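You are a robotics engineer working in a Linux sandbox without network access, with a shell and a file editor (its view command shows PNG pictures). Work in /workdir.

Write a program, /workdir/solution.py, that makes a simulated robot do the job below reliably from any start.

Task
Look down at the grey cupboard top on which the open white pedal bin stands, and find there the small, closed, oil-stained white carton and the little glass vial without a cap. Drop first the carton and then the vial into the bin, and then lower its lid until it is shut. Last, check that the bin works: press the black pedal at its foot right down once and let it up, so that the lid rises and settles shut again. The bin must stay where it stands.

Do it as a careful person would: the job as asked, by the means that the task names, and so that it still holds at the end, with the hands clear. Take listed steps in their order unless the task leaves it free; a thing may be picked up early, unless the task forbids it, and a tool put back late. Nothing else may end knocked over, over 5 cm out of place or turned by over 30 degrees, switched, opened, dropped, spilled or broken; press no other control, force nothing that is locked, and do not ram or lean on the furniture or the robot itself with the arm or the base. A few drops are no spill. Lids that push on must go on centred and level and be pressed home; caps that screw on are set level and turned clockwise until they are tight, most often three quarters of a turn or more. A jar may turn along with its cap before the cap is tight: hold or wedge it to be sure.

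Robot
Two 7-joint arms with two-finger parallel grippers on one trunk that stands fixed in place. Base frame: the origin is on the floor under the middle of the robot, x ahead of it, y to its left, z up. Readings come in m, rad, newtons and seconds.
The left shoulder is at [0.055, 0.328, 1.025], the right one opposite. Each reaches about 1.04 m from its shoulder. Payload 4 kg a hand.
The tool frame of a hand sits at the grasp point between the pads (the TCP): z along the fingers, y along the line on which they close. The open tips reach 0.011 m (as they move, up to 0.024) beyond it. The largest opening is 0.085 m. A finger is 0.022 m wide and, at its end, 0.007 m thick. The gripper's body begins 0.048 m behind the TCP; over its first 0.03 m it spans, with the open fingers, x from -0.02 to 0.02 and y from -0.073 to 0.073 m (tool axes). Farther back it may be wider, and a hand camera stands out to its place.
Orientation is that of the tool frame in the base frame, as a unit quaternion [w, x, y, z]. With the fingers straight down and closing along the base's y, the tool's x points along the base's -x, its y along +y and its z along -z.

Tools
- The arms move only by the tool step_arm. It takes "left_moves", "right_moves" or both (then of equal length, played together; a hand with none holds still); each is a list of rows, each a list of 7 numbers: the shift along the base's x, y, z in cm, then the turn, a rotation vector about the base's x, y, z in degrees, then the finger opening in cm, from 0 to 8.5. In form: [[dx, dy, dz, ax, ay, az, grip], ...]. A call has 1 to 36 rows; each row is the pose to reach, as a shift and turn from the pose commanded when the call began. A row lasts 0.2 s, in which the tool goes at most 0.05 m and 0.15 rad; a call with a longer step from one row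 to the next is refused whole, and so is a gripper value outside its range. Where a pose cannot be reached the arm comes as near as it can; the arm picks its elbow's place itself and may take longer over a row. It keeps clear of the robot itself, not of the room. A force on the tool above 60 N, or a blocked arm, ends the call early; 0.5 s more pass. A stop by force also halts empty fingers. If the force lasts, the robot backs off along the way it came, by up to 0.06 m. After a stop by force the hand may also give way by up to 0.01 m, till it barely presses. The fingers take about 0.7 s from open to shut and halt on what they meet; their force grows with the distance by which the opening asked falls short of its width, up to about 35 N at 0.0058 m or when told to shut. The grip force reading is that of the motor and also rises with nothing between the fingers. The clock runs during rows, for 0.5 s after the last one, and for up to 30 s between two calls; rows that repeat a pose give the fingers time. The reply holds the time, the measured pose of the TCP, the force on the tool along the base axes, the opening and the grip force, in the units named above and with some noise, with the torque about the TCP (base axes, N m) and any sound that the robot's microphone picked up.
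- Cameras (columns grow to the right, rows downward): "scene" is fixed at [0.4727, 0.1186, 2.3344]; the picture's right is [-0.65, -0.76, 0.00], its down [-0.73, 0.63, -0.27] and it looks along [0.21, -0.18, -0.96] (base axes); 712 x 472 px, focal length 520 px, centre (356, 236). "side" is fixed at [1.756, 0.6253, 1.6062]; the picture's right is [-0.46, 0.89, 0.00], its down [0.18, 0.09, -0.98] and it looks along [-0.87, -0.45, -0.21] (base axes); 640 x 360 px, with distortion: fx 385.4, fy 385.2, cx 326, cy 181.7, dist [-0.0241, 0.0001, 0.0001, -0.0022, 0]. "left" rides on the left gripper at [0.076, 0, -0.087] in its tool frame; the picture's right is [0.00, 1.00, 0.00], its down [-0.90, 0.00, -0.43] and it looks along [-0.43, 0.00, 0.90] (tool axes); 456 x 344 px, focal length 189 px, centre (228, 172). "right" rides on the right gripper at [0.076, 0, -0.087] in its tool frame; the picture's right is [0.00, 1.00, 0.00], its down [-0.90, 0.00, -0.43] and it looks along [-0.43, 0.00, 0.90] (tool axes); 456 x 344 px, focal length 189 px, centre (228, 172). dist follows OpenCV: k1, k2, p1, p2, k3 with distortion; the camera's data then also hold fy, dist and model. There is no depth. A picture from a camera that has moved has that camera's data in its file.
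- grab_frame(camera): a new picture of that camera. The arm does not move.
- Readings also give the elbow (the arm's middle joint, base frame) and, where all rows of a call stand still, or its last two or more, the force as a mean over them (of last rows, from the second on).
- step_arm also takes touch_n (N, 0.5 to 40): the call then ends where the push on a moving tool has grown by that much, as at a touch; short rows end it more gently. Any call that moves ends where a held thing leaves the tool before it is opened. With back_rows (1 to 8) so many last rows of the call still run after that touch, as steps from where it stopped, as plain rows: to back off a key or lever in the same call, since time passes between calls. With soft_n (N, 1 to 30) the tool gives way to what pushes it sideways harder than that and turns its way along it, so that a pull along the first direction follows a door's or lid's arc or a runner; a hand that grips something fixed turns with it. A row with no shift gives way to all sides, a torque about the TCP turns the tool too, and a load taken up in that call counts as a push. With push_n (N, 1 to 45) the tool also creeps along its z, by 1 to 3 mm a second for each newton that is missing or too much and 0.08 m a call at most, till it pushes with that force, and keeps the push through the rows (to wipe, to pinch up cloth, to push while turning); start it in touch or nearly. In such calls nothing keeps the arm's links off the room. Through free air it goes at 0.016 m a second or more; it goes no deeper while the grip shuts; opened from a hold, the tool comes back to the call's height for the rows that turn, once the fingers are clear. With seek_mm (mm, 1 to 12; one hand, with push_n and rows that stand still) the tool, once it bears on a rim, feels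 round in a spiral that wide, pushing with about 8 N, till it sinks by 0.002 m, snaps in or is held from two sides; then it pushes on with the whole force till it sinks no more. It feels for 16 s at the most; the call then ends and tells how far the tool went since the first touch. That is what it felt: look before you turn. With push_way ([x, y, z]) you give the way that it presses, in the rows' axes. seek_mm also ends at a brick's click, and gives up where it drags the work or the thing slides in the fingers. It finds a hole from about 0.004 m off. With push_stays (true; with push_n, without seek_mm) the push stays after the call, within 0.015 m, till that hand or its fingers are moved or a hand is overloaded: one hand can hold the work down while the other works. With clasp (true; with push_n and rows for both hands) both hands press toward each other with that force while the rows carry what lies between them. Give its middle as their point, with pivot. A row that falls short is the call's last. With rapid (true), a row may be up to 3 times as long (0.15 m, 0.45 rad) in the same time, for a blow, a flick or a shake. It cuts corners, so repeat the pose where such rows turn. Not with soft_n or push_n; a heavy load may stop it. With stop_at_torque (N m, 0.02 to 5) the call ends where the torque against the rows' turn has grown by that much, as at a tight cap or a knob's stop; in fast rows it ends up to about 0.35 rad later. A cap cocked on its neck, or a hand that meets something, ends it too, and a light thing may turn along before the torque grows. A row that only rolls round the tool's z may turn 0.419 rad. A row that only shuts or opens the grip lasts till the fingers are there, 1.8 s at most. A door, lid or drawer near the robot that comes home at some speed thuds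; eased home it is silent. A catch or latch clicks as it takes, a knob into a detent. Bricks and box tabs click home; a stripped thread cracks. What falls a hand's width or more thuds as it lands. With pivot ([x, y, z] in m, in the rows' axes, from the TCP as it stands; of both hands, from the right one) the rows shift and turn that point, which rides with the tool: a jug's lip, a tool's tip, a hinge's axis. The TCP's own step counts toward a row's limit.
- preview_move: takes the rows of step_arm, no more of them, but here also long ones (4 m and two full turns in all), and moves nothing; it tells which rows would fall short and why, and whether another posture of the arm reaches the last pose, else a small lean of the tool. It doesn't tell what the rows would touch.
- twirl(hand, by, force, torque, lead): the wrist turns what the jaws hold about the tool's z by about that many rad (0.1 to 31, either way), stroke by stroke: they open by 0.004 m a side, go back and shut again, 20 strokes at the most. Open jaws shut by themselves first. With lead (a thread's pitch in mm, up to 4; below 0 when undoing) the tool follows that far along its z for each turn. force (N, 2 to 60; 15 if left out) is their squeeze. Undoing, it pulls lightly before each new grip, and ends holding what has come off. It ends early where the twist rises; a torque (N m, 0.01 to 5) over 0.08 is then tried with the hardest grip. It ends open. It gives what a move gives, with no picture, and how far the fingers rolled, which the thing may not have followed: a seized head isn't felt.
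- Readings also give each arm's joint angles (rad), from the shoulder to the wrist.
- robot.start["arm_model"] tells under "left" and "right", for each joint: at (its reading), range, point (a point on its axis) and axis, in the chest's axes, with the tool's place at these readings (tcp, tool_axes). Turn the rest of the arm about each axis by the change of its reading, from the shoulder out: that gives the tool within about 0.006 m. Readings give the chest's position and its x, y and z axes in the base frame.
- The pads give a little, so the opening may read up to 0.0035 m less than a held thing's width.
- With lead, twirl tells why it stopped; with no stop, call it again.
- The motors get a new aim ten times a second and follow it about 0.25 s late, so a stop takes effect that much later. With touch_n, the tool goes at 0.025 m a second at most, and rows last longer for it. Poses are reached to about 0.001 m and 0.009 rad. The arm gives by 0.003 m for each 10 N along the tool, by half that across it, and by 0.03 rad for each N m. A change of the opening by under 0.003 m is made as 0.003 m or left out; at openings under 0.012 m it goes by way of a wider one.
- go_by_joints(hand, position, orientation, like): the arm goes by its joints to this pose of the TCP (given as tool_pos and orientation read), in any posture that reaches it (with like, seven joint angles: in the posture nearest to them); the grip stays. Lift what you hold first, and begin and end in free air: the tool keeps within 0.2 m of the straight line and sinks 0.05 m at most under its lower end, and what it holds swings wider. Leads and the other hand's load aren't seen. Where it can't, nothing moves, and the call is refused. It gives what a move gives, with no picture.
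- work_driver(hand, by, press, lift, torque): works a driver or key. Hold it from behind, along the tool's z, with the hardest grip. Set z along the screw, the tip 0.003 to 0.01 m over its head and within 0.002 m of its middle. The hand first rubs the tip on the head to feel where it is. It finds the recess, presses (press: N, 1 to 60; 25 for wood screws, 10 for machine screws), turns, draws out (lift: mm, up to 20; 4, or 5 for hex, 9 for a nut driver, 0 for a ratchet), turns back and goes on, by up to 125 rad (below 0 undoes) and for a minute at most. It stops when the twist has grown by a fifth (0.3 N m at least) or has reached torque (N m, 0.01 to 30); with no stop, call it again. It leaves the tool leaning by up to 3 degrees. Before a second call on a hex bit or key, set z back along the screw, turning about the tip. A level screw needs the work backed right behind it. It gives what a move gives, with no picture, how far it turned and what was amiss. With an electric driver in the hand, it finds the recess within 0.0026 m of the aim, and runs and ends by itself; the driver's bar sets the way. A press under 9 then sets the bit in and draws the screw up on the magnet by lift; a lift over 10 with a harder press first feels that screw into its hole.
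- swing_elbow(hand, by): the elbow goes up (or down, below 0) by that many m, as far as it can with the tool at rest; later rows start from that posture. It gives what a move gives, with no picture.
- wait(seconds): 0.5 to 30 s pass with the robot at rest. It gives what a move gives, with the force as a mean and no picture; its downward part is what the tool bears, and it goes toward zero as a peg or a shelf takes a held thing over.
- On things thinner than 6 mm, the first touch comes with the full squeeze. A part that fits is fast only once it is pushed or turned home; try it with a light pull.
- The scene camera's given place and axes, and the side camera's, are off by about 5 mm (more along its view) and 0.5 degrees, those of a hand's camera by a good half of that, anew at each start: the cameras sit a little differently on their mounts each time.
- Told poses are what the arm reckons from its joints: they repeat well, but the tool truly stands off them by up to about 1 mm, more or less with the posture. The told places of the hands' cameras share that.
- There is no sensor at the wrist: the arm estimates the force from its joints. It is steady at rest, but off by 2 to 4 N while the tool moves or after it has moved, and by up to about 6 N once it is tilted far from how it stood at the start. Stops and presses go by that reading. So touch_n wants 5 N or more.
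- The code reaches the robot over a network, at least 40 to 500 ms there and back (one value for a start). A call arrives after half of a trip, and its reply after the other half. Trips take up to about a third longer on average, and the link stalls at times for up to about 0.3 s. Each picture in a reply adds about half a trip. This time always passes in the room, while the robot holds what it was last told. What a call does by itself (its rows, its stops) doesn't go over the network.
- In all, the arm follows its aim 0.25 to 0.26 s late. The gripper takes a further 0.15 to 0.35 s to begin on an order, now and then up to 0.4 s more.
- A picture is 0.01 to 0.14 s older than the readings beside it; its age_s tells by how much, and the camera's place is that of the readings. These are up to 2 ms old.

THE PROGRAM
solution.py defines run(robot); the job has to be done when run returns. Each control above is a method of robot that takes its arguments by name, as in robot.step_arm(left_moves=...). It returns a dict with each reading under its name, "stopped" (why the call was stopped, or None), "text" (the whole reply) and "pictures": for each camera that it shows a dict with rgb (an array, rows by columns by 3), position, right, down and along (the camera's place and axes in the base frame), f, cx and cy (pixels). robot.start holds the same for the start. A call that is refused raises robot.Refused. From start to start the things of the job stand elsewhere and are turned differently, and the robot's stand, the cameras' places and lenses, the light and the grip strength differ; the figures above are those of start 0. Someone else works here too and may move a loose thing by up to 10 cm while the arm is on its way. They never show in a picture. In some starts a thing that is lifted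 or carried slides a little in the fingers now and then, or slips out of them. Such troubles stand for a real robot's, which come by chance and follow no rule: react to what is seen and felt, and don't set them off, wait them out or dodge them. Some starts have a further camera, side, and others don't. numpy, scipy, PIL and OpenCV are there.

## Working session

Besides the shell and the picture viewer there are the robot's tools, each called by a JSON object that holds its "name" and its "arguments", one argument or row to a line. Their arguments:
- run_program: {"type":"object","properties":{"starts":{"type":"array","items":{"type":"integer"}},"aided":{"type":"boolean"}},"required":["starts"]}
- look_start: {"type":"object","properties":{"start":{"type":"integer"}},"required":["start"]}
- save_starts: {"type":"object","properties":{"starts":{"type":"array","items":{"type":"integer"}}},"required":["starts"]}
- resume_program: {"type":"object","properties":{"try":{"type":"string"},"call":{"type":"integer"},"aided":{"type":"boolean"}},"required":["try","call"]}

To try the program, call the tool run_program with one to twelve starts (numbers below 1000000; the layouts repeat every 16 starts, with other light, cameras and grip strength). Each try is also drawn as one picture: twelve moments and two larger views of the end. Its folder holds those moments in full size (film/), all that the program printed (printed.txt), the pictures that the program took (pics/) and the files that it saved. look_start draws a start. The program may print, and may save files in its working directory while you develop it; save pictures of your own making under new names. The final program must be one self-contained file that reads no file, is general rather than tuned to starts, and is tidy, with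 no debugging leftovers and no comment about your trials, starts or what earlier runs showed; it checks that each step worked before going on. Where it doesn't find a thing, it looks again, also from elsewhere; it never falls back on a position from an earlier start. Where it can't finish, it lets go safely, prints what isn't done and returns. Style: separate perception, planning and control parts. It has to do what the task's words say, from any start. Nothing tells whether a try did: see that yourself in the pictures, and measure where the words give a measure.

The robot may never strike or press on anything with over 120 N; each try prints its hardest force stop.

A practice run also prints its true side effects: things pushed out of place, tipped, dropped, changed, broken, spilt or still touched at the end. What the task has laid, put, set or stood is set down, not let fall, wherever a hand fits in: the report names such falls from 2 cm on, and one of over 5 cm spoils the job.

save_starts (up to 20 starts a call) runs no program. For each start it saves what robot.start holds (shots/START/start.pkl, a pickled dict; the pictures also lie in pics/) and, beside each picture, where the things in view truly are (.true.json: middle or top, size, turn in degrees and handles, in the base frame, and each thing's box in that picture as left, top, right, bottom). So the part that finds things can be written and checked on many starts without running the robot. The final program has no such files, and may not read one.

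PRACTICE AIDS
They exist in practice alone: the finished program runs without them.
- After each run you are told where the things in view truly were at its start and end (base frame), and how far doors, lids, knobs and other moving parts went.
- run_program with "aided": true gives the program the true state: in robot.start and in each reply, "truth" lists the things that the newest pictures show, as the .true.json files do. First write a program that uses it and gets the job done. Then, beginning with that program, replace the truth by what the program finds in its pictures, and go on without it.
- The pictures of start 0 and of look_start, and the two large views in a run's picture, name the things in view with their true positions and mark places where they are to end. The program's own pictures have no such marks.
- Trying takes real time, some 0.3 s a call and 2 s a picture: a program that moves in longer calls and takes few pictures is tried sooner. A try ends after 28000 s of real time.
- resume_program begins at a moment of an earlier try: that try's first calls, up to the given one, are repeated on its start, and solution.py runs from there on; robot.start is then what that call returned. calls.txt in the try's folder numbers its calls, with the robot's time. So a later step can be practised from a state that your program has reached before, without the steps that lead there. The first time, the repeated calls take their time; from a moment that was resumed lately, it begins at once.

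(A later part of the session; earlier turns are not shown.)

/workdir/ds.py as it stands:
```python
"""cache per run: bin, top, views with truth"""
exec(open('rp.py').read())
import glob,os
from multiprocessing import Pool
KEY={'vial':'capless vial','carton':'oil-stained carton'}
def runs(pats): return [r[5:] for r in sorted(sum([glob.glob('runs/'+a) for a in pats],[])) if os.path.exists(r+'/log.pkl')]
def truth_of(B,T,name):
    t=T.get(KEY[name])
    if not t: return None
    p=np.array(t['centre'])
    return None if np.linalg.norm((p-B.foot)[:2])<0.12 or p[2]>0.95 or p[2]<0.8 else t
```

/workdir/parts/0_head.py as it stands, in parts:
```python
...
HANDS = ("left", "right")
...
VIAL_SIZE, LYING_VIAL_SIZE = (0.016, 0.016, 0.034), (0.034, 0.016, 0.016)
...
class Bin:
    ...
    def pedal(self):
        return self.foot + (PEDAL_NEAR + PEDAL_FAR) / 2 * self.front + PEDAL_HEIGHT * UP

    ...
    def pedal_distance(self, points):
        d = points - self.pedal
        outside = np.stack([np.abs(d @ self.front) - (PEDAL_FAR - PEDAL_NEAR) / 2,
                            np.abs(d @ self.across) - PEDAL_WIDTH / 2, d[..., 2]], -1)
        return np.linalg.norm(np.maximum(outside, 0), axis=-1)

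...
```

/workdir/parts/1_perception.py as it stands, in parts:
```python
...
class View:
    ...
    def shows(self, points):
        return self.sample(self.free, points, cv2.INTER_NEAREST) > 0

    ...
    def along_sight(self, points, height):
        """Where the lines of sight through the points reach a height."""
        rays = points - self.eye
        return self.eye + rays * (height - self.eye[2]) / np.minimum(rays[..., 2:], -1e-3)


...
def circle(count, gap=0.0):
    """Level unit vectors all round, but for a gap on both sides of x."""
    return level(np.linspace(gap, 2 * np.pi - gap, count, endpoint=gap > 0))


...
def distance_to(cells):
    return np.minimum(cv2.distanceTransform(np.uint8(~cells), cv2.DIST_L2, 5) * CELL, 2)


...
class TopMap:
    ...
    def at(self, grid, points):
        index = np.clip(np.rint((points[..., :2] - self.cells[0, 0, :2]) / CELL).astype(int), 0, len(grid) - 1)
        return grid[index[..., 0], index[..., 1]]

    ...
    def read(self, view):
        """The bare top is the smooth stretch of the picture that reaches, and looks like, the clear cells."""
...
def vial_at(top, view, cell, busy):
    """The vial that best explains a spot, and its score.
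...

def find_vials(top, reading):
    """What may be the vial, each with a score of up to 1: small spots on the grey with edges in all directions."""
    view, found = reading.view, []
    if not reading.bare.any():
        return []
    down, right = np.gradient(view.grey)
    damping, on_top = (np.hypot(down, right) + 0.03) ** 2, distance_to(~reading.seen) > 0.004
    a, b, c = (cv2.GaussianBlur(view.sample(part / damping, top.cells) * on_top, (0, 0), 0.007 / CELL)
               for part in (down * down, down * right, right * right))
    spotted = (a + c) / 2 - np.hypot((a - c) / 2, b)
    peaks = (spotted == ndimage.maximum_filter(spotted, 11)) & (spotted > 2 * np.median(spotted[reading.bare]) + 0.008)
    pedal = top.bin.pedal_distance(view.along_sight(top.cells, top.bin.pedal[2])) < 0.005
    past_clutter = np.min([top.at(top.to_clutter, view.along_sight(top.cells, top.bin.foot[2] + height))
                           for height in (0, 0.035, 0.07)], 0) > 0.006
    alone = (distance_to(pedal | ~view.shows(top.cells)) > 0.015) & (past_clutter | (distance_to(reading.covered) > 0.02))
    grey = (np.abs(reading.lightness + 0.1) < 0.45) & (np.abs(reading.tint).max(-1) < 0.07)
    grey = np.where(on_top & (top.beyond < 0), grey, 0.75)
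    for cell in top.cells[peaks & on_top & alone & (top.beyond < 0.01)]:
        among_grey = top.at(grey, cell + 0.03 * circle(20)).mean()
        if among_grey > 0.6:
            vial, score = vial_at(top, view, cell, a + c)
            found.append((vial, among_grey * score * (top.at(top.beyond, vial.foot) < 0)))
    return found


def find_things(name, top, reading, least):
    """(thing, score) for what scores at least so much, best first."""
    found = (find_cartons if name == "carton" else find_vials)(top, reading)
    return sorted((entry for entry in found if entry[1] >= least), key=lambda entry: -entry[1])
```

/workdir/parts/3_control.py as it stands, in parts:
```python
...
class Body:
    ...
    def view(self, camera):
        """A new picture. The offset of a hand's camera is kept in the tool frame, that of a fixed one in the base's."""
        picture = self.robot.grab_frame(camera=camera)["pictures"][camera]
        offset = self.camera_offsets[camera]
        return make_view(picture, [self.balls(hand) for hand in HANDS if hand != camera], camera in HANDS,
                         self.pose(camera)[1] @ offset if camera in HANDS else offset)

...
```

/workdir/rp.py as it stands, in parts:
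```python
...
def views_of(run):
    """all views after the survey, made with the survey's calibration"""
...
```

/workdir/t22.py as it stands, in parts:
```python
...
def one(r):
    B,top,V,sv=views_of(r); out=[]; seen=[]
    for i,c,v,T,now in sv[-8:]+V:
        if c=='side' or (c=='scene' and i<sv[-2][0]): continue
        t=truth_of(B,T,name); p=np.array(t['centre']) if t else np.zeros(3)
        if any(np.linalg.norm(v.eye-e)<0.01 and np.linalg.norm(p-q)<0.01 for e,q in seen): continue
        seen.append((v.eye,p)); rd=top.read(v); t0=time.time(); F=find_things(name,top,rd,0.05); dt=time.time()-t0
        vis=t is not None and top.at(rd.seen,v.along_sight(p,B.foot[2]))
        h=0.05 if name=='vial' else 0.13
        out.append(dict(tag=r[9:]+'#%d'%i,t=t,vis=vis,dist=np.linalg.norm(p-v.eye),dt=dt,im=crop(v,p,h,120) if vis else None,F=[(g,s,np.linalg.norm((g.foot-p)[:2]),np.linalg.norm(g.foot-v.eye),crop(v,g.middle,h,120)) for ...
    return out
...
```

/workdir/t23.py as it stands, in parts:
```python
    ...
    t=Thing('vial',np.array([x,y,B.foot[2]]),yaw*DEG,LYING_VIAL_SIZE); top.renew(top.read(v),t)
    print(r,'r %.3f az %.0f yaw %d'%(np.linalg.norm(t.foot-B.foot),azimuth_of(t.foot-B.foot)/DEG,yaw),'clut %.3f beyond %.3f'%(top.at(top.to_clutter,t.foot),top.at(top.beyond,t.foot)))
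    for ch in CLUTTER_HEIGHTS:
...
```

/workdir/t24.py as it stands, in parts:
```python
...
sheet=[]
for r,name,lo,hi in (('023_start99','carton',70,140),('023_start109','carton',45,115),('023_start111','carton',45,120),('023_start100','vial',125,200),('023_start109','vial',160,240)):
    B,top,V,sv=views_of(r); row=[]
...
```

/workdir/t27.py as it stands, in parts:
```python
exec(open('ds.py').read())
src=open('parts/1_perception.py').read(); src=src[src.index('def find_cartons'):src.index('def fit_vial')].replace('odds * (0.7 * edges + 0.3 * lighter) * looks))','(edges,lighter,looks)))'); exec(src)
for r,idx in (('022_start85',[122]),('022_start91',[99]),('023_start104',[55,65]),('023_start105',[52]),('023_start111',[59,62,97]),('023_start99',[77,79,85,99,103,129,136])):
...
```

{"name": "run_program", "arguments": {
  "starts": [112,113,114,117,118,125,127,122],
  "aided": true
}}

```text
start 112: the program ran to its end; ended at 333 s after 131 calls; force stops 0; side effects: none; picture: runs/027_start112/film.png
truly, at the start (base frame, m): oil-stained carton middle [0.62, 0.297, 0.88], turned 140.0 degrees; bin top [0.692, -0.02, 0.884], turned -135.0 degrees; capless vial middle [0.65, -0.382, 0.877], turned 141.0 degrees; pedal bin lid middle [0.797, -0.125, 1.334], turned to 94.0 degrees (shut 0.0, open 94.0); pedal middle [0.586, 0.086, 0.899], turned to -0.0 degrees (shut 0.0, open 6.0); carton lid middle [0.62, 0.297, 0.902], turned to -0.0 degrees (shut 0.0, open 165.0)
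truly, at the end (base frame, m): oil-stained carton middle [0.372, 0.283, 0.019], turned -17.0 degrees; bin top [0.692, -0.02, 0.884], turned -135.0 degrees; capless vial middle [0.65, -0.382, 0.877], turned 141.0 degrees; pedal bin lid middle [0.797, -0.125, 1.334], turned to 94.0 degrees (shut 0.0, open 94.0); pedal middle [0.586, 0.086, 0.899], turned to -0.0 degrees (shut 0.0, open 6.0); pedal bin middle [0.692, -0.02, 1.032], turned -135.0 degrees
truly, parts that move: pedal bin lid turns from 0 (shut) to 94 (open) degrees: 94 at the start, 94 to 94 on the way, 94 at the end; pedal turns from 0 (shut) to 6 (open) degrees: -0 at the start, -0 to -0 on the way, -0 at the end; carton lid turns from 0 (shut) to 165 (open) degrees: -0 at the start, -0 to -0 on the way, -0 at the end; sample box lid turns from 0 (shut) to 115 (open) degrees: -0 at the start, -0 to -0 on the way, -0 at the end; spray bottle trigger turns from 0 (shut) to 20 (open) degrees: -0 at the start, -0 to -0 on the way, -0 at the end
bin 0.693 -0.021 0.859 135.0; #28 carton 0.622 0.297 50 0.78(6); T 0.620 0.297 0.880 y140 t0 r0.326; #31 c l 1.4 o74 t0 l0; near 0.83 0.84 ; grip 20N; [45 row 18 (left hand): the held thing left the tool; thud, thud] 
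DROP r0.16 #125 carton None -(17); T 0.372 0.283 0.019 y-17 t90 r0.442; unseen; TROUBLE the carton was not found;

start 113: the program ran to its end; ended at 511 s after 197 calls; force stops 0; side effects: none; picture: runs/027_start113/film.png
truly, at the start (base frame, m): oil-stained carton middle [0.606, -0.112, 0.88], turned 74.0 degrees; capless vial middle [0.619, -0.713, 0.877], turned -113.0 degrees; pedal bin lid middle [0.785, -0.465, 1.334], turned to 94.0 degrees (shut 0.0, open 94.0); pedal middle [0.574, -0.254, 0.899], turned to -0.0 degrees (shut 0.0, open 6.0); pedal bin middle [0.68, -0.36, 1.032], turned -135.0 degrees; carton lid middle [0.606, -0.112, 0.902], turned to -0.0 degrees (shut 0.0, open 165.0)
truly, at the end (base frame, m): oil-stained carton middle [0.683, -0.321, 0.904], turned -67.0 degrees; bin top [0.68, -0.36, 0.884], turned -135.0 degrees; capless vial middle [0.619, -0.713, 0.877], turned -113.0 degrees; pedal bin lid middle [0.785, -0.465, 1.334], turned to 94.0 degrees (shut 0.0, open 94.0); pedal middle [0.574, -0.254, 0.899], turned to -0.0 degrees (shut 0.0, open 6.0); pedal bin middle [0.68, -0.36, 1.032], turned -135.0 degrees; carton lid middle [0.683, -0.321, 0.926], turned to -0.0 degrees (shut 0.0, open 165.0)
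truly, parts that move: pedal bin lid turns from 0 (shut) to 94 (open) degrees: 94 at the start, 94 to 94 on the way, 94 at the end; pedal turns from 0 (shut) to 6 (open) degrees: -0 at the start, -0 to -0 on the way, -0 at the end; carton lid turns from 0 (shut) to 165 (open) degrees: -0 at the start, -0 to 1.5 on the way, -0 at the end; front dust flap turns from 0 (shut) to 150 (open) degrees: -0 at the start, -0 to -0 on the way, -0 at the end
bin 0.681 -0.360 0.859 134.7; #32 carton 0.605 -0.111 165 0.87(6); T 0.606 -0.112 0.880 y74 t0 r0.259; #40 c r 0.7 o74 t0 l0; near 0.83 0.76 ; grip 21N; 
DROP r0.17 #66 carton 0.727 -0.047 25 0.64(3); T 0.729 -0.045 0.879 y115 t90 r0.318; #72 c r 1.6 o74 t24 l0; near 0.65 0.68 ; grip 23N; 
DROP r0.17 #97 carton 0.787 -0.153 6 0.83(3); T 0.787 -0.154 0.882 y-83 t180 r0.231; #101 c l 5.6 o0 t57 l0; near 0.48 0.84 ; [107 row 7 (left hand): the force on the tool changed  ] DRAG180 34N; #117 carton 0.576 -0.152 5 0.84(3); T 0.577 -0.153 0.882 y-83 t180 r0.232; #123 c r 2.5 o74 t24 l0; near 0.87 0.60 ; grip 18N; 
DROP r0.15 #146 carton 0.725 -0.071 87 0.81(3); T 0.723 -0.071 0.880 y-3 t0 r0.292; #153 c l 3.0 o0 t27 l0; near 0.86 0.87 ; [159 row 7 (left hand): the force on the tool changed  ] DRAG158 31N; #168 carton 0.592 -0.017 87 0.81(3); T 0.593 -0.017 0.880 y-3 t0 r0.354; #175 c r 1.1 o74 t0 l0; near 0.83 0.81 ; grip 20N; OK;

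start 114: the program ran to its end; ended at 486 s after 184 calls; force stops 0; side effects: none; picture: runs/027_start114/film.png
truly, at the start (base frame, m): oil-stained carton middle [0.585, 0.474, 0.88], turned 59.0 degrees; capless vial middle [0.595, -0.211, 0.877], turned -83.0 degrees; pedal bin lid middle [0.74, -0.025, 1.334], turned to 94.0 degrees (shut 0.0, open 94.0); pedal middle [0.529, 0.186, 0.899], turned to -0.0 degrees (shut 0.0, open 6.0); carton lid middle [0.585, 0.474, 0.902], turned to -0.0 degrees (shut 0.0, open 165.0); pedal bin middle [0.635, 0.08, 1.032], turned -135.0 degrees
truly, at the end (base frame, m): oil-stained carton middle [0.646, 0.084, 0.906], turned -115.0 degrees; bin top [0.635, 0.08, 0.884], turned -135.0 degrees; capless vial middle [0.595, -0.211, 0.877], turned -83.0 degrees; pedal bin lid middle [0.74, -0.025, 1.334], turned to 94.0 degrees (shut 0.0, open 94.0); pedal middle [0.529, 0.186, 0.899], turned to -0.0 degrees (shut 0.0, open 6.0); pedal bin middle [0.635, 0.08, 1.032], turned -135.0 degrees; spray bottle trigger middle [0.52, -0.828, 1.045], turned to -0.0 degrees (shut 0.0, open 20.0)
truly, parts that move: pedal bin lid turns from 0 (shut) to 94 (open) degrees: 94 at the start, 94 to 94 on the way, 94 at the end; pedal turns from 0 (shut) to 6 (open) degrees: -0 at the start, -0 to -0 on the way, -0 at the end; carton lid turns from 0 (shut) to 165 (open) degrees: -0 at the start, -0 to -0 on the way, -0 at the end; spray bottle trigger turns from 0 (shut) to 20 (open) degrees: -0 at the start, -0 to -0 on the way, -0 at the end; front dust flap turns from 0 (shut) to 150 (open) degrees: -0 at the start, -0 to 0.5 on the way, 0.5 at the end
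bin 0.636 0.079 0.860 134.6; #30 carton 0.585 0.473 148 0.78(6); T 0.585 0.474 0.880 y59 t0 r0.399; #33 c l 1.0 o74 t0 l0; near 0.76 0.74 ; grip 15N; 
DROP r0.21 #56 carton 0.670 0.254 16 0.81(3); T 0.668 0.253 0.882 y-73 t180 r0.177; #60 c l 3.8 o0 t27 l0; near 0.75 0.74 ; [66 row 7 (left hand): the force on the tool changed  ] DRAG113 19N; #75 carton 0.616 0.382 17 0.84(3); T 0.614 0.382 0.882 y-73 t180 r0.304; #78 c l 0.5 o74 t12 l0; near 0.84 0.86 ; grip 14N; 
DROP r0.15 #99 carton 0.655 0.450 108 0.77(2); T 0.653 0.448 0.882 y18 t180 r0.370; #102 c l 1.2 o74 t0 l0; near 0.80 0.80 ; grip 15N; 
DROP r0.20 #125 carton 0.812 0.277 10 0.83(3); T 0.810 0.277 0.882 y-80 t180 r0.263; #128 c l 3.8 o0 t27 l0; near 0.84 0.83 ; [134 row 8 (left hand): the force on the tool changed  ] DRAG-157 21N; #141 carton 0.746 0.250 11 0.77(2); T 0.744 0.251 0.882 y-78 t180 r0.203; #144 c l 4.0 o0 t27 l0; near 0.86 0.85 ; [150 row 7 (left hand): the force on the tool changed  ] DRAG158 21N; #159 carton 0.616 0.304 11 0.84(3); T 0.615 0.304 0.882 y-78 t180 r0.226; #162 c l 0.5 o74 t12 l0; near 0.84 0.86 ; grip 16N; OK;

start 117: the program ran to its end; ended at 592 s after 211 calls; force stops 0; side effects: none; picture: runs/027_start117/film.png
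truly, at the start (base frame, m): oil-stained carton middle [0.557, 0.076, 0.88], turned 53.0 degrees; capless vial middle [0.636, -0.513, 0.877], turned -129.0 degrees; pedal bin lid middle [0.812, -0.253, 1.334], turned to 94.0 degrees (shut 0.0, open 94.0); pedal middle [0.52, -0.191, 0.899], turned to -0.0 degrees (shut 0.0, open 6.0); pedal bin middle [0.667, -0.222, 1.032], turned -102.0 degrees; carton lid middle [0.557, 0.076, 0.902], turned to -0.0 degrees (shut 0.0, open 165.0)
truly, at the end (base frame, m): oil-stained carton middle [0.173, 0.036, 0.066], turned -169.0 degrees; bin top [0.667, -0.222, 0.884], turned -102.0 degrees; capless vial middle [0.636, -0.513, 0.877], turned -129.0 degrees; pedal bin lid middle [0.812, -0.253, 1.334], turned to 94.0 degrees (shut 0.0, open 94.0); pedal middle [0.52, -0.191, 0.899], turned to -0.0 degrees (shut 0.0, open 6.0); pedal bin middle [0.667, -0.222, 1.032], turned -102.0 degrees
truly, parts that move: pedal bin lid turns from 0 (shut) to 94 (open) degrees: 94 at the start, 94 to 94 on the way, 94 at the end; pedal turns from 0 (shut) to 6 (open) degrees: -0 at the start, -0 to -0 on the way, -0 at the end; carton lid turns from 0 (shut) to 165 (open) degrees: -0 at the start, -0 to 2.2 on the way, -0 at the end
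bin 0.668 -0.221 0.859 167.1; #31 carton 0.559 0.077 143 0.87(6); T 0.557 0.076 0.880 y53 t0 r0.317; #39 c r 1.5 o74 t12 l0; near 0.84 0.84 ; grip 14N; 
DROP r0.15 #60 carton 0.586 0.025 85 0.68(2); T 0.586 0.022 0.879 y176 t90 r0.256; #63 c r 1.1 o74 t0 l0; near 0.74 0.70 ; grip 14N; 
DROP r0.17 #88 carton 0.686 -0.011 68 0.64(3); T 0.688 -0.014 0.879 y2 t90 r0.208; #91 c l 2.9 o0 t27 l0; near 0.66 0.62 ; [97 row 8 (left hand): the force on the tool changed  ] DRAG180 21N; #106 carton 0.549 -0.011 71 0.64(3); T 0.550 -0.013 0.879 y-19 t90 r0.239; #113 c r 0.6 o74 t0 l0; near 0.66 0.66 ; grip 14N; 
DROP r0.14 #207 carton None 0.11(19); T 0.173 0.036 0.066 y-169 t0 r0.558; unseen; TROUBLE the carton was not found;

start 118: the program ran to its end; ended at 398 s after 154 calls; force stops 0; side effects: none; picture: runs/027_start118/film.png
truly, at the start (base frame, m): oil-stained carton middle [0.615, 0.203, 0.88], turned -148.0 degrees; capless vial middle [0.595, -0.368, 0.877], turned 170.0 degrees; pedal bin lid middle [0.785, -0.201, 1.334], turned to 94.0 degrees (shut 0.0, open 94.0); pedal middle [0.574, 0.01, 0.899], turned to -0.0 degrees (shut 0.0, open 6.0); carton lid middle [0.615, 0.203, 0.902], turned to -0.0 degrees (shut 0.0, open 165.0); pedal bin middle [0.68, -0.096, 1.032], turned -135.0 degrees
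truly, at the end (base frame, m): oil-stained carton middle [0.713, -0.123, 0.906], turned 52.0 degrees; bin top [0.68, -0.096, 0.884], turned -135.0 degrees; capless vial middle [0.595, -0.368, 0.877], turned 170.0 degrees; pedal bin lid middle [0.785, -0.201, 1.334], turned to 94.0 degrees (shut 0.0, open 94.0); pedal middle [0.574, 0.01, 0.899], turned to -0.0 degrees (shut 0.0, open 6.0); pedal bin middle [0.68, -0.096, 1.032], turned -135.0 degrees; spray bottle trigger middle [0.42, -0.878, 1.045], turned to -0.0 degrees (shut 0.0, open 20.0)
truly, parts that move: pedal bin lid turns from 0 (shut) to 94 (open) degrees: 94 at the start, 94 to 94 on the way, 94 at the end; pedal turns from 0 (shut) to 6 (open) degrees: -0 at the start, -0 to -0 on the way, -0 at the end; carton lid turns from 0 (shut) to 165 (open) degrees: -0 at the start, -0 to 11.6 on the way, -0 at the end; spray bottle trigger turns from 0 (shut) to 20 (open) degrees: -0 at the start, -0 to -0 on the way, -0 at the end; rear dust flap turns from 0 (shut) to 150 (open) degrees: 0 at the start, 0 to 0 on the way, 0 at the end; front dust flap turns from 0 (shut) to 150 (open) degrees: 0 at the start, 0 to 0.3 on the way, 0.3 at the end
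bin 0.682 -0.098 0.858 134.5; #29 carton 0.618 0.203 122 0.80(6); T 0.615 0.203 0.880 y-148 t0 r0.309; #32 c l 1.4 o74 t0 l0; near 0.82 0.81 ; grip 15N; [46 row 10 (left hand): the held thing left the tool; thud] 
DROP r0.14 #55 carton 0.499 0.182 61 0.74(3); T 0.498 0.182 0.879 y151 t90 r0.335; #62 c r 1.4 o74 t12 l0; near 0.74 0.69 ; grip 16N; 
DROP r0.20 #87 carton 0.774 0.133 104 0.65(3); T 0.768 0.132 0.879 y-112 t90 r0.246; #90 c l 2.9 o0 t27 l0; near 0.67 0.66 ; [96 row 9 (left hand): the force on the tool changed  ] DRAG158 27N; #105 carton 0.703 0.171 106 0.67(3); T 0.697 0.171 0.879 y16 t90 r0.270; #108 c l 1.7 o74 t24 l0; near 0.66 0.67 ; grip 16N; 
DROP r0.14 #129 carton 0.722 0.382 146 0.79(3); T 0.719 0.380 0.882 y57 t180 r0.480; #132 c l 1.4 o74 t12 l0; near 0.83 0.84 ; grip 15N; OK;

start 125: the program ran to its end; ended at 493 s after 205 calls; force stops 0; side effects: none; picture: runs/027_start125/film.png
truly, at the start (base frame, m): oil-stained carton middle [0.661, 0.691, 0.88], turned -97.0 degrees; capless vial middle [0.674, -0.048, 0.877], turned -162.0 degrees; pedal bin lid middle [0.815, 0.175, 1.334], turned to 94.0 degrees (shut 0.0, open 94.0); pedal middle [0.604, 0.386, 0.899], turned to -0.0 degrees (shut 0.0, open 6.0); spray bottle trigger middle [0.52, -0.628, 1.045], turned to -0.0 degrees (shut 0.0, open 20.0); sponge middle [0.52, -0.518, 0.836]; spray bottle middle [0.52, -0.665, 0.955], turned -90.0 degrees
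truly, at the end (base frame, m): oil-stained carton middle [0.721, 0.29, 0.903], turned 81.0 degrees; bin top [0.71, 0.28, 0.884], turned -135.0 degrees; capless vial middle [0.674, -0.048, 0.877], turned -162.0 degrees; pedal bin lid middle [0.815, 0.175, 1.334], turned to 94.0 degrees (shut 0.0, open 94.0); pedal middle [0.604, 0.386, 0.899], turned to -0.0 degrees (shut 0.0, open 6.0); spray bottle trigger middle [0.52, -0.628, 1.045], turned to -0.0 degrees (shut 0.0, open 20.0); pedal bin middle [0.71, 0.28, 1.032], turned -135.0 degrees; carton lid middle [0.718, 0.269, 0.903], turned to -0.0 degrees (shut 0.0, open 165.0)
truly, parts that move: pedal bin lid turns from 0 (shut) to 94 (open) degrees: 94 at the start, 94 to 94 on the way, 94 at the end; pedal turns from 0 (shut) to 6 (open) degrees: -0 at the start, -0 to -0 on the way, -0 at the end; spray bottle trigger turns from 0 (shut) to 20 (open) degrees: -0 at the start, -0 to -0 on the way, -0 at the end; carton lid turns from 0 (shut) to 165 (open) degrees: -0 at the start, -0 to 11.5 on the way, -0 at the end; rear dust flap turns from 0 (shut) to 150 (open) degrees: -0 at the start, -0 to -0 on the way, -0 at the end
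bin 0.711 0.281 0.859 135.2; #27 carton 0.662 0.693 172 0.73(6); T 0.661 0.691 0.880 y-97 t0 r0.413; #31 c l 2.5 o74 t36 l0; near 0.76 0.83 ; grip 17N; 
DROP r0.15 #54 carton 0.750 0.489 45 0.81(3); T 0.748 0.489 0.880 y-44 t0 r0.212; #57 c l 3.1 o0 t27 l0; near 0.84 0.85 ; [63 row 7 (left hand): the force on the tool changed  ] DRAG158 26N; #72 carton 0.620 0.544 46 0.81(3); T 0.618 0.543 0.880 y-44 t0 r0.279; #75 c l 0.8 o74 t12 l0; near 0.79 0.83 ; grip 16N; 
DROP r0.14 #98 carton 0.858 0.488 174 0.83(3); T 0.856 0.488 0.880 y84 t0 r0.253; #101 c l 5.7 o0 t27 l0; near 0.76 0.79 ; [107 row 7 (left hand): the force on the tool changed  ] DRAG180 26N; #116 carton 0.719 0.488 -6 0.85(3); T 0.717 0.488 0.880 y84 t0 r0.207; #119 c l 1.8 o74 t36 l0; near 0.84 0.85 ; grip 17N; 
DROP r0.16 #140 carton 0.757 0.425 165 0.63(2); T 0.752 0.421 0.888 y-105 t158 r0.146; #143 c l 5.1 o0 t57 l0; GONE 0.51 ; #148 carton 0.756 0.426 165 0.69(2); T 0.752 0.421 0.888 y-105 t158 r0.146; #151 c l 5.1 o0 t57 l0; near 0.52 0.58 ; [157 row 6 (left hand): the force on the tool changed  ] DRAG135 23N; #164 carton 0.723 0.427 -7 0.59(2); T 0.723 0.430 0.879 y-99 t90 r0.150; #167 c l 4.5 o0 t57 l0; near 0.51 0.58 ; [173 row 8 (left hand): the force on the tool changed  ] DRAG135 24N; #182 carton 0.635 0.519 168 0.59(3); T 0.635 0.519 0.879 y-102 t90 r0.250; #185 c l 0.8 o74 t12 l0; near 0.61 0.63 ; grip 15N; OK;

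start 127: the program ran to its end; ended at 368 s after 141 calls; force stops 0; side effects: none; picture: runs/027_start127/film.png
truly, at the start (base frame, m): oil-stained carton middle [0.551, 0.416, 0.88], turned 128.0 degrees; bin top [0.63, 0.136, 0.884], turned -135.0 degrees; capless vial middle [0.585, -0.144, 0.877], turned 76.0 degrees; pedal bin lid middle [0.735, 0.031, 1.334], turned to 94.0 degrees (shut 0.0, open 94.0); pedal middle [0.524, 0.242, 0.899], turned to -0.0 degrees (shut 0.0, open 6.0); carton lid middle [0.551, 0.416, 0.902], turned to -0.0 degrees (shut 0.0, open 165.0); spray bottle trigger middle [0.37, -0.678, 1.045], turned to -0.0 degrees (shut 0.0, open 20.0); sample box lid middle [0.608, -0.45, 0.868], turned to -0.0 degrees (shut 0.0, open 115.0); sponge middle [0.37, -0.568, 0.836]; pedal bin middle [0.63, 0.136, 1.032], turned -135.0 degrees; lidded sample box middle [0.61, -0.45, 0.843], turned -94.0 degrees; flip-off cap middle [0.59, -0.595, 0.856], turned -90.0 degrees; spray bottle middle [0.37, -0.715, 0.955], turned -90.0 degrees; green-capped vial middle [0.59, -0.595, 0.837], turned -90.0 degrees
truly, at the end (base frame, m): oil-stained carton middle [0.655, 0.132, 0.906], turned -122.0 degrees; bin top [0.63, 0.136, 0.884], turned -135.0 degrees; capless vial middle [0.585, -0.144, 0.877], turned 76.0 degrees; pedal bin lid middle [0.735, 0.031, 1.334], turned to 94.0 degrees (shut 0.0, open 94.0); pedal middle [0.524, 0.242, 0.899], turned to -0.0 degrees (shut 0.0, open 6.0); spray bottle trigger middle [0.37, -0.678, 1.045], turned to -0.0 degrees (shut 0.0, open 20.0); pedal bin middle [0.63, 0.136, 1.032], turned -135.0 degrees; spray bottle middle [0.37, -0.715, 0.955], turned -90.0 degrees
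truly, parts that move: pedal bin lid turns from 0 (shut) to 94 (open) degrees: 94 at the start, 94 to 94 on the way, 94 at the end; pedal turns from 0 (shut) to 6 (open) degrees: -0 at the start, -0 to -0 on the way, -0 at the end; carton lid turns from 0 (shut) to 165 (open) degrees: -0 at the start, -0 to 6.6 on the way, -0 at the end; spray bottle trigger turns from 0 (shut) to 20 (open) degrees: -0 at the start, -0 to -0 on the way, -0 at the end; sample box lid turns from 0 (shut) to 115 (open) degrees: -0 at the start, -0 to -0 on the way, -0 at the end; front dust flap turns from 0 (shut) to 150 (open) degrees: -0 at the start, -0 to 1.2 on the way, 1.2 at the end; rear dust flap turns from 0 (shut) to 150 (open) degrees: 0.5 at the start, 0.5 to 0.5 on the way, 0.5 at the end
bin 0.630 0.135 0.860 135.6; #30 carton 0.550 0.415 38 0.87(6); T 0.551 0.416 0.880 y128 t0 r0.292; #33 c l 0.8 o74 t0 l0; near 0.87 0.86 ; grip 12N; 
DROP r0.19 #56 carton 0.596 0.347 27 0.67(3); T 0.598 0.346 0.879 y-61 t90 r0.213; #59 c l 0.8 o74 t12 l0; near 0.66 0.67 ; grip 13N; 
DROP r0.14 #78 carton 0.608 0.362 91 0.74(2); T 0.609 0.362 0.879 y-180 t90 r0.228; #81 c l 0.8 o74 t0 l0; near 0.62 0.63 ; grip 13N; 
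DROP r0.15 #100 carton 0.642 0.324 19 0.79(2); T 0.641 0.321 0.882 y-72 t180 r0.186; #103 c l 3.9 o0 t27 l0; near 0.88 0.89 ; [109 row 8 (left hand): the force on the tool changed  ] DRAG112 22N; #116 carton 0.613 0.388 20 0.83(2); T 0.614 0.386 0.882 y-72 t180 r0.251; #119 c l 0.5 o74 t12 l0; near 0.88 0.88 ; grip 12N; OK;

start 122: the program ran to its end; ended at 359 s after 148 calls; force stops 0; side effects: none; picture: runs/027_start122/film.png
truly, at the start (base frame, m): oil-stained carton middle [0.656, 0.25, 0.88], turned -153.0 degrees; bin top [0.68, -0.012, 0.884], turned -135.0 degrees; capless vial middle [0.601, -0.289, 0.877], turned -92.0 degrees; pedal bin lid middle [0.785, -0.117, 1.334], turned to 94.0 degrees (shut 0.0, open 94.0); pedal middle [0.574, 0.094, 0.899], turned to -0.0 degrees (shut 0.0, open 6.0); carton lid middle [0.656, 0.25, 0.902], turned to -0.0 degrees (shut 0.0, open 165.0)
truly, at the end (base frame, m): oil-stained carton middle [0.707, -0.06, 0.906], turned 38.0 degrees; bin top [0.68, -0.012, 0.884], turned -135.0 degrees; capless vial middle [0.601, -0.289, 0.877], turned -92.0 degrees; pedal bin lid middle [0.785, -0.117, 1.334], turned to 94.0 degrees (shut 0.0, open 94.0); pedal middle [0.574, 0.094, 0.899], turned to -0.0 degrees (shut 0.0, open 6.0); pedal bin middle [0.68, -0.012, 1.032], turned -135.0 degrees; spray bottle trigger middle [0.42, -0.828, 1.045], turned to -0.0 degrees (shut 0.0, open 20.0)
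truly, parts that move: pedal bin lid turns from 0 (shut) to 94 (open) degrees: 94 at the start, 94 to 94 on the way, 94 at the end; pedal turns from 0 (shut) to 6 (open) degrees: -0 at the start, -0 to -0 on the way, -0 at the end; carton lid turns from 0 (shut) to 165 (open) degrees: -0 at the start, -0 to 5.4 on the way, -0 at the end; spray bottle trigger turns from 0 (shut) to 20 (open) degrees: -0 at the start, -0 to -0 on the way, -0 at the end; front dust flap turns from 0 (shut) to 150 (open) degrees: 0.7 at the start, 0.7 to 0.9 on the way, 0.9 at the end
bin 0.681 -0.012 0.860 134.3; #28 carton 0.659 0.251 117 0.83(6); T 0.656 0.250 0.880 y-153 t0 r0.263; #31 c l 1.5 o74 t0 l0; near 0.85 0.80 ; grip 18N; 
DROP r0.15 #54 carton 0.740 0.169 20 0.85(3); T 0.737 0.168 0.880 y-71 t0 r0.188; #57 c l 3.0 o0 t27 l0; near 0.84 0.88 ; [63 row 7 (left hand): the force on the tool changed  ] DRAG135 26N; #72 carton 0.640 0.267 19 0.86(3); T 0.637 0.267 0.880 y-71 t0 r0.282; #75 c l 1.3 o74 t12 l0; near 0.87 0.87 ; grip 18N; 
DROP r0.15 #98 carton 0.558 0.204 105 0.81(3); T 0.554 0.204 0.880 y15 t0 r0.250; #101 c l 1.4 o74 t0 l0; near 0.83 0.72 ; grip 19N; 
DROP r0.15 #122 carton 0.566 0.250 103 0.81(2); T 0.563 0.249 0.882 y14 t180 r0.286; #126 c l 1.5 o74 t0 l0; near 0.84 0.82 ; grip 16N; OK;
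```

```bash
cd /workdir && cat > t29.py <<'EOF'
exec(open('ds.py').read())
src=open('parts/1_perception.py').read(); src=src[src.index('def find_vials'):src.index('def find_things')]
src=src[:src.index('    for cell in')]+'    return locals()\n'; exec(src)
for r,idx in (('023_start109',[167,169,173,184,191,212,225,227]),('016_start51',[171,189,195]),('016_start52',[101,129,147])):
    B,top,V,sv=views_of(r)
    for i,c,v,T,now in V:
        if i in idx:
            p=np.array(T[KEY['vial']]['centre']); rd=top.read(v); L=find_vials(top,rd); q=v.along_sight(p,B.foot[2])
            pk=top.cells[L['peaks']]; d=np.linalg.norm(pk-q,axis=1); o=''
            for cell in pk[d<0.025]:
                t,s=vial_at(top,v,cell,L['a']+L['c'])
                o+=' [d%.0f top%d alone%d past%d grey%.2f s%.2f %s e%.0f]'%(1000*np.linalg.norm(cell-q),top.at(L['on_top'],cell),top.at(L['alone'],cell),top.at(L['past_clutter'],cell),top.at(L['grey'],cell+0.03*circle(20)).mean(),s,'UL'[t.size!=VIAL_SIZE],1000*np.linalg.norm(t.middle-p))
            print(r[9:],i,'clut %.3f'%top.at(top.to_clutter,p),'spot %.3f thr %.3f'%(top.at(L['spotted'],q),2*np.median(L['spotted'][rd.bare])+0.008),o)
EOF
OMP_NUM_THREADS=1 python3 t29.py
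```

```text
109 167 clut 0.009 spot 0.092 thr 0.016  [d19 top1 alone0 past0 grey0.90 s0.46 L e3] [d15 top1 alone0 past0 grey0.85 s0.48 L e3]
109 169 clut 0.009 spot 0.149 thr 0.017  [d16 top1 alone0 past0 grey0.85 s0.49 L e3] [d12 top1 alone0 past0 grey0.95 s0.54 L e4]
109 173 clut 0.009 spot 0.054 thr 0.021  [d18 top1 alone0 past0 grey0.94 s0.61 U e18]
109 184 clut 0.009 spot 0.152 thr 0.016  [d18 top1 alone0 past0 grey0.76 s0.42 U e10] [d5 top1 alone0 past0 grey0.80 s0.41 U e11]
109 191 clut 0.009 spot 0.115 thr 0.015  [d13 top1 alone0 past0 grey0.90 s0.47 L e3] [d17 top1 alone0 past0 grey0.75 s0.42 L e3]
109 212 clut 0.009 spot 0.053 thr 0.016  [d18 top1 alone0 past0 grey0.71 s0.44 U e14]
109 225 clut 0.009 spot 0.133 thr 0.018  [d19 top1 alone0 past0 grey0.94 s0.45 U e10] [d9 top1 alone0 past0 grey0.89 s0.46 U e23]
109 227 clut 0.009 spot 0.147 thr 0.017  [d15 top1 alone0 past0 grey0.90 s0.44 L e5]
51 171 clut 0.022 spot 0.177 thr 0.017  [d11 top1 alone0 past0 grey0.80 s0.59 L e5]
51 189 clut 0.022 spot 0.125 thr 0.022  [d18 top1 alone0 past0 grey0.90 s0.67 L e4]
51 195 clut 0.022 spot 0.202 thr 0.040  [d12 top1 alone0 past0 grey0.81 s0.67 L e5]
52 101 clut 0.020 spot 0.164 thr 0.026  [d12 top1 alone0 past0 grey0.85 s0.90 U e4]
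52 129 clut 0.020 spot 0.194 thr 0.027  [d20 top1 alone0 past0 grey0.75 s0.41 L e23]
52 147 clut 0.020 spot 0.175 thr 0.036  [d10 top1 alone0 past0 grey0.85 s0.29 L e29]
```

```bash
cd /workdir && python3 - <<'EOF'
p='parts/1_perception.py'; s=open(p).read()
def rep(a,b):
    global s
    assert s.count(a)==1,(s.count(a),a); s=s.replace(a,b)
rep(s[s.index('    pedal = top.bin.pedal_distance(view.along_sight'):s.index('def find_things')],'''    pedal = top.bin.pedal_distance(view.along_sight(top.cells, top.bin.pedal[2])) < 0.005
    peaks &= on_top & (top.beyond < 0.01) & (distance_to(pedal | ~view.shows(top.cells)) > 0.015)
    past_clutter = np.min([top.at(top.to_clutter, view.along_sight(top.cells, top.bin.foot[2] + height))
                           for height in (0, 0.035, 0.07)], 0) > 0.006
    alone = past_clutter | (distance_to(reading.covered) > 0.02)
    grey = (np.abs(reading.lightness + 0.1) < 0.45) & (np.abs(reading.tint).max(-1) < 0.07)
    grey = np.where(on_top & (top.beyond < 0), grey, 0.75)
    for cell in top.cells[peaks & (alone | (distance_to(reading.bare) < 0.025))]:
        among_grey = top.at(grey, cell + 0.03 * circle(20)).mean()
        if among_grey > 0.6:
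            vial, score = vial_at(top, view, cell, a + c)
            rolled_against = not vial.round and top.at(top.to_clutter, vial.foot) > 0
            if top.at(top.beyond, vial.foot) < 0 and (top.at(alone, cell) or rolled_against):
                found.append((vial, among_grey * score))
    return found


''')
open(p,'w').write(s)
EOF
OMP_NUM_THREADS=1 python3 t22.py vial '016_*' '022_*' '023_*'
```

```text
time [0.6 1.3 3.1]
near FP [0.49 0.47 0.46 0.45 0.43]  | U 123/128 [0.18 0.66 0.72 0.76] wrong 0 e[ 1.  3. 27.] | L 101/111 [0.4  0.51 0.62 0.7 ] wrong 1 e[2. 5. 6.]
far FP [0.63 0.62 0.61 0.58 0.51]  | U 75/80 [0.34 0.55 0.61 0.68] wrong 6 e[ 3.  7. 27.]
scene FP [0.53 0.52 0.5  0.47 0.45]  | U 28/29 [0.61 0.64 0.68 0.72] wrong 3 e[ 3. 10. 18.] | L 13/15 [0.08 0.54 0.61 0.69] wrong 3 e[ 6. 13. 22.]
```

View /workdir/v/a.png

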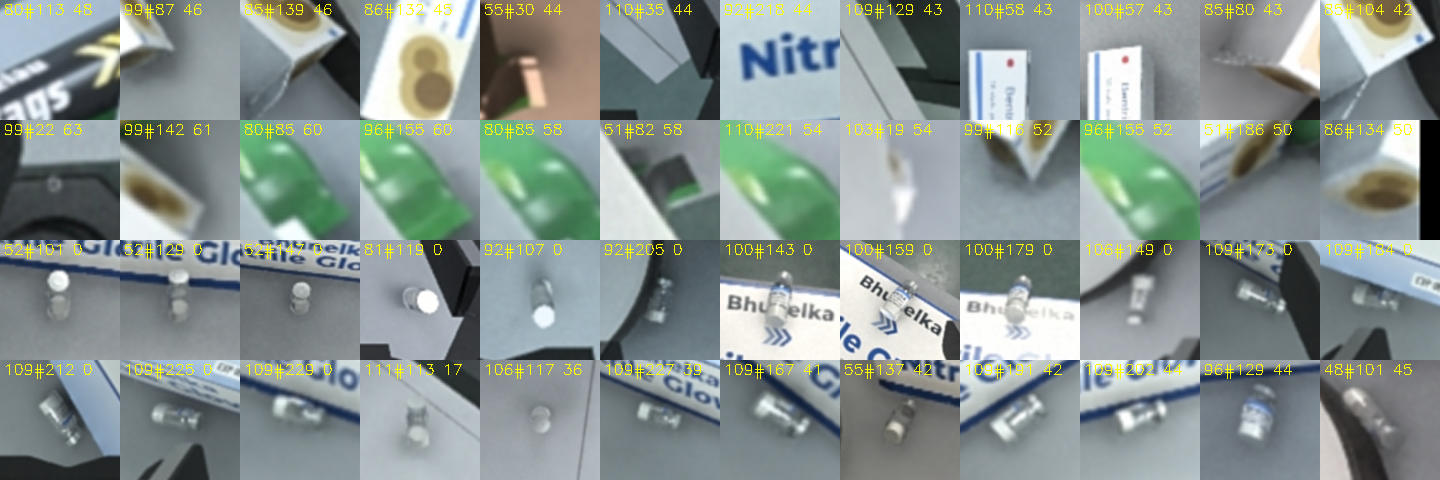

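```bash
cd /workdir && python3 - <<'EOF'
p='parts/1_perception.py'; s=open(p).read()
def rep(a,b):
    global s
    assert s.count(a)==1,(s.count(a),a); s=s.replace(a,b)
rep('''            rolled_against = not vial.round and top.at(top.to_clutter, vial.foot) > 0
            if top.at(top.beyond, vial.foot) < 0 and (top.at(alone, cell) or rolled_against):
''','''            beside_clutter = top.at(top.to_clutter, vial.foot) > 0 and (score > 0.65 or not vial.round)
            if top.at(top.beyond, vial.foot) < 0 and (top.at(alone, cell) or beside_clutter):
''')
open(p,'w').write(s)
s=open('t22.py').read()
rep("        seen.append((v.eye,p)); rd","        if name=='vial' and c in HANDS and i>sv[-1][0] and truth_of(B,T,'carton'): continue\n        seen.append((v.eye,p)); rd")
open('t22.py','w').write(s)
EOF
OMP_NUM_THREADS=1 python3 t22.py vial '016_*' '022_*' '023_*' '015_*'
```

```text
time [0.7 1.4 3.5]
near FP [0.45 0.42 0.41 0.36 0.33]  | U 68/70 [0.56 0.69 0.73 0.76] wrong 0 e[1. 3. 7.] | L 49/53 [0.42 0.52 0.6  0.69] wrong 0 e[2. 5. 5.]
far FP [0.63 0.61 0.6  0.53 0.47]  | U 85/91 [0.34 0.57 0.61 0.69] wrong 6 e[ 3.  7. 27.]
scene FP [0.62 0.53 0.52 0.49 0.45]  | U 35/35 [0.44 0.61 0.67 0.73] wrong 3 e[ 4. 13. 18.] | L 14/15 [0.08 0.55 0.61 0.7 ] wrong 4 e[ 7. 16. 22.]
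```

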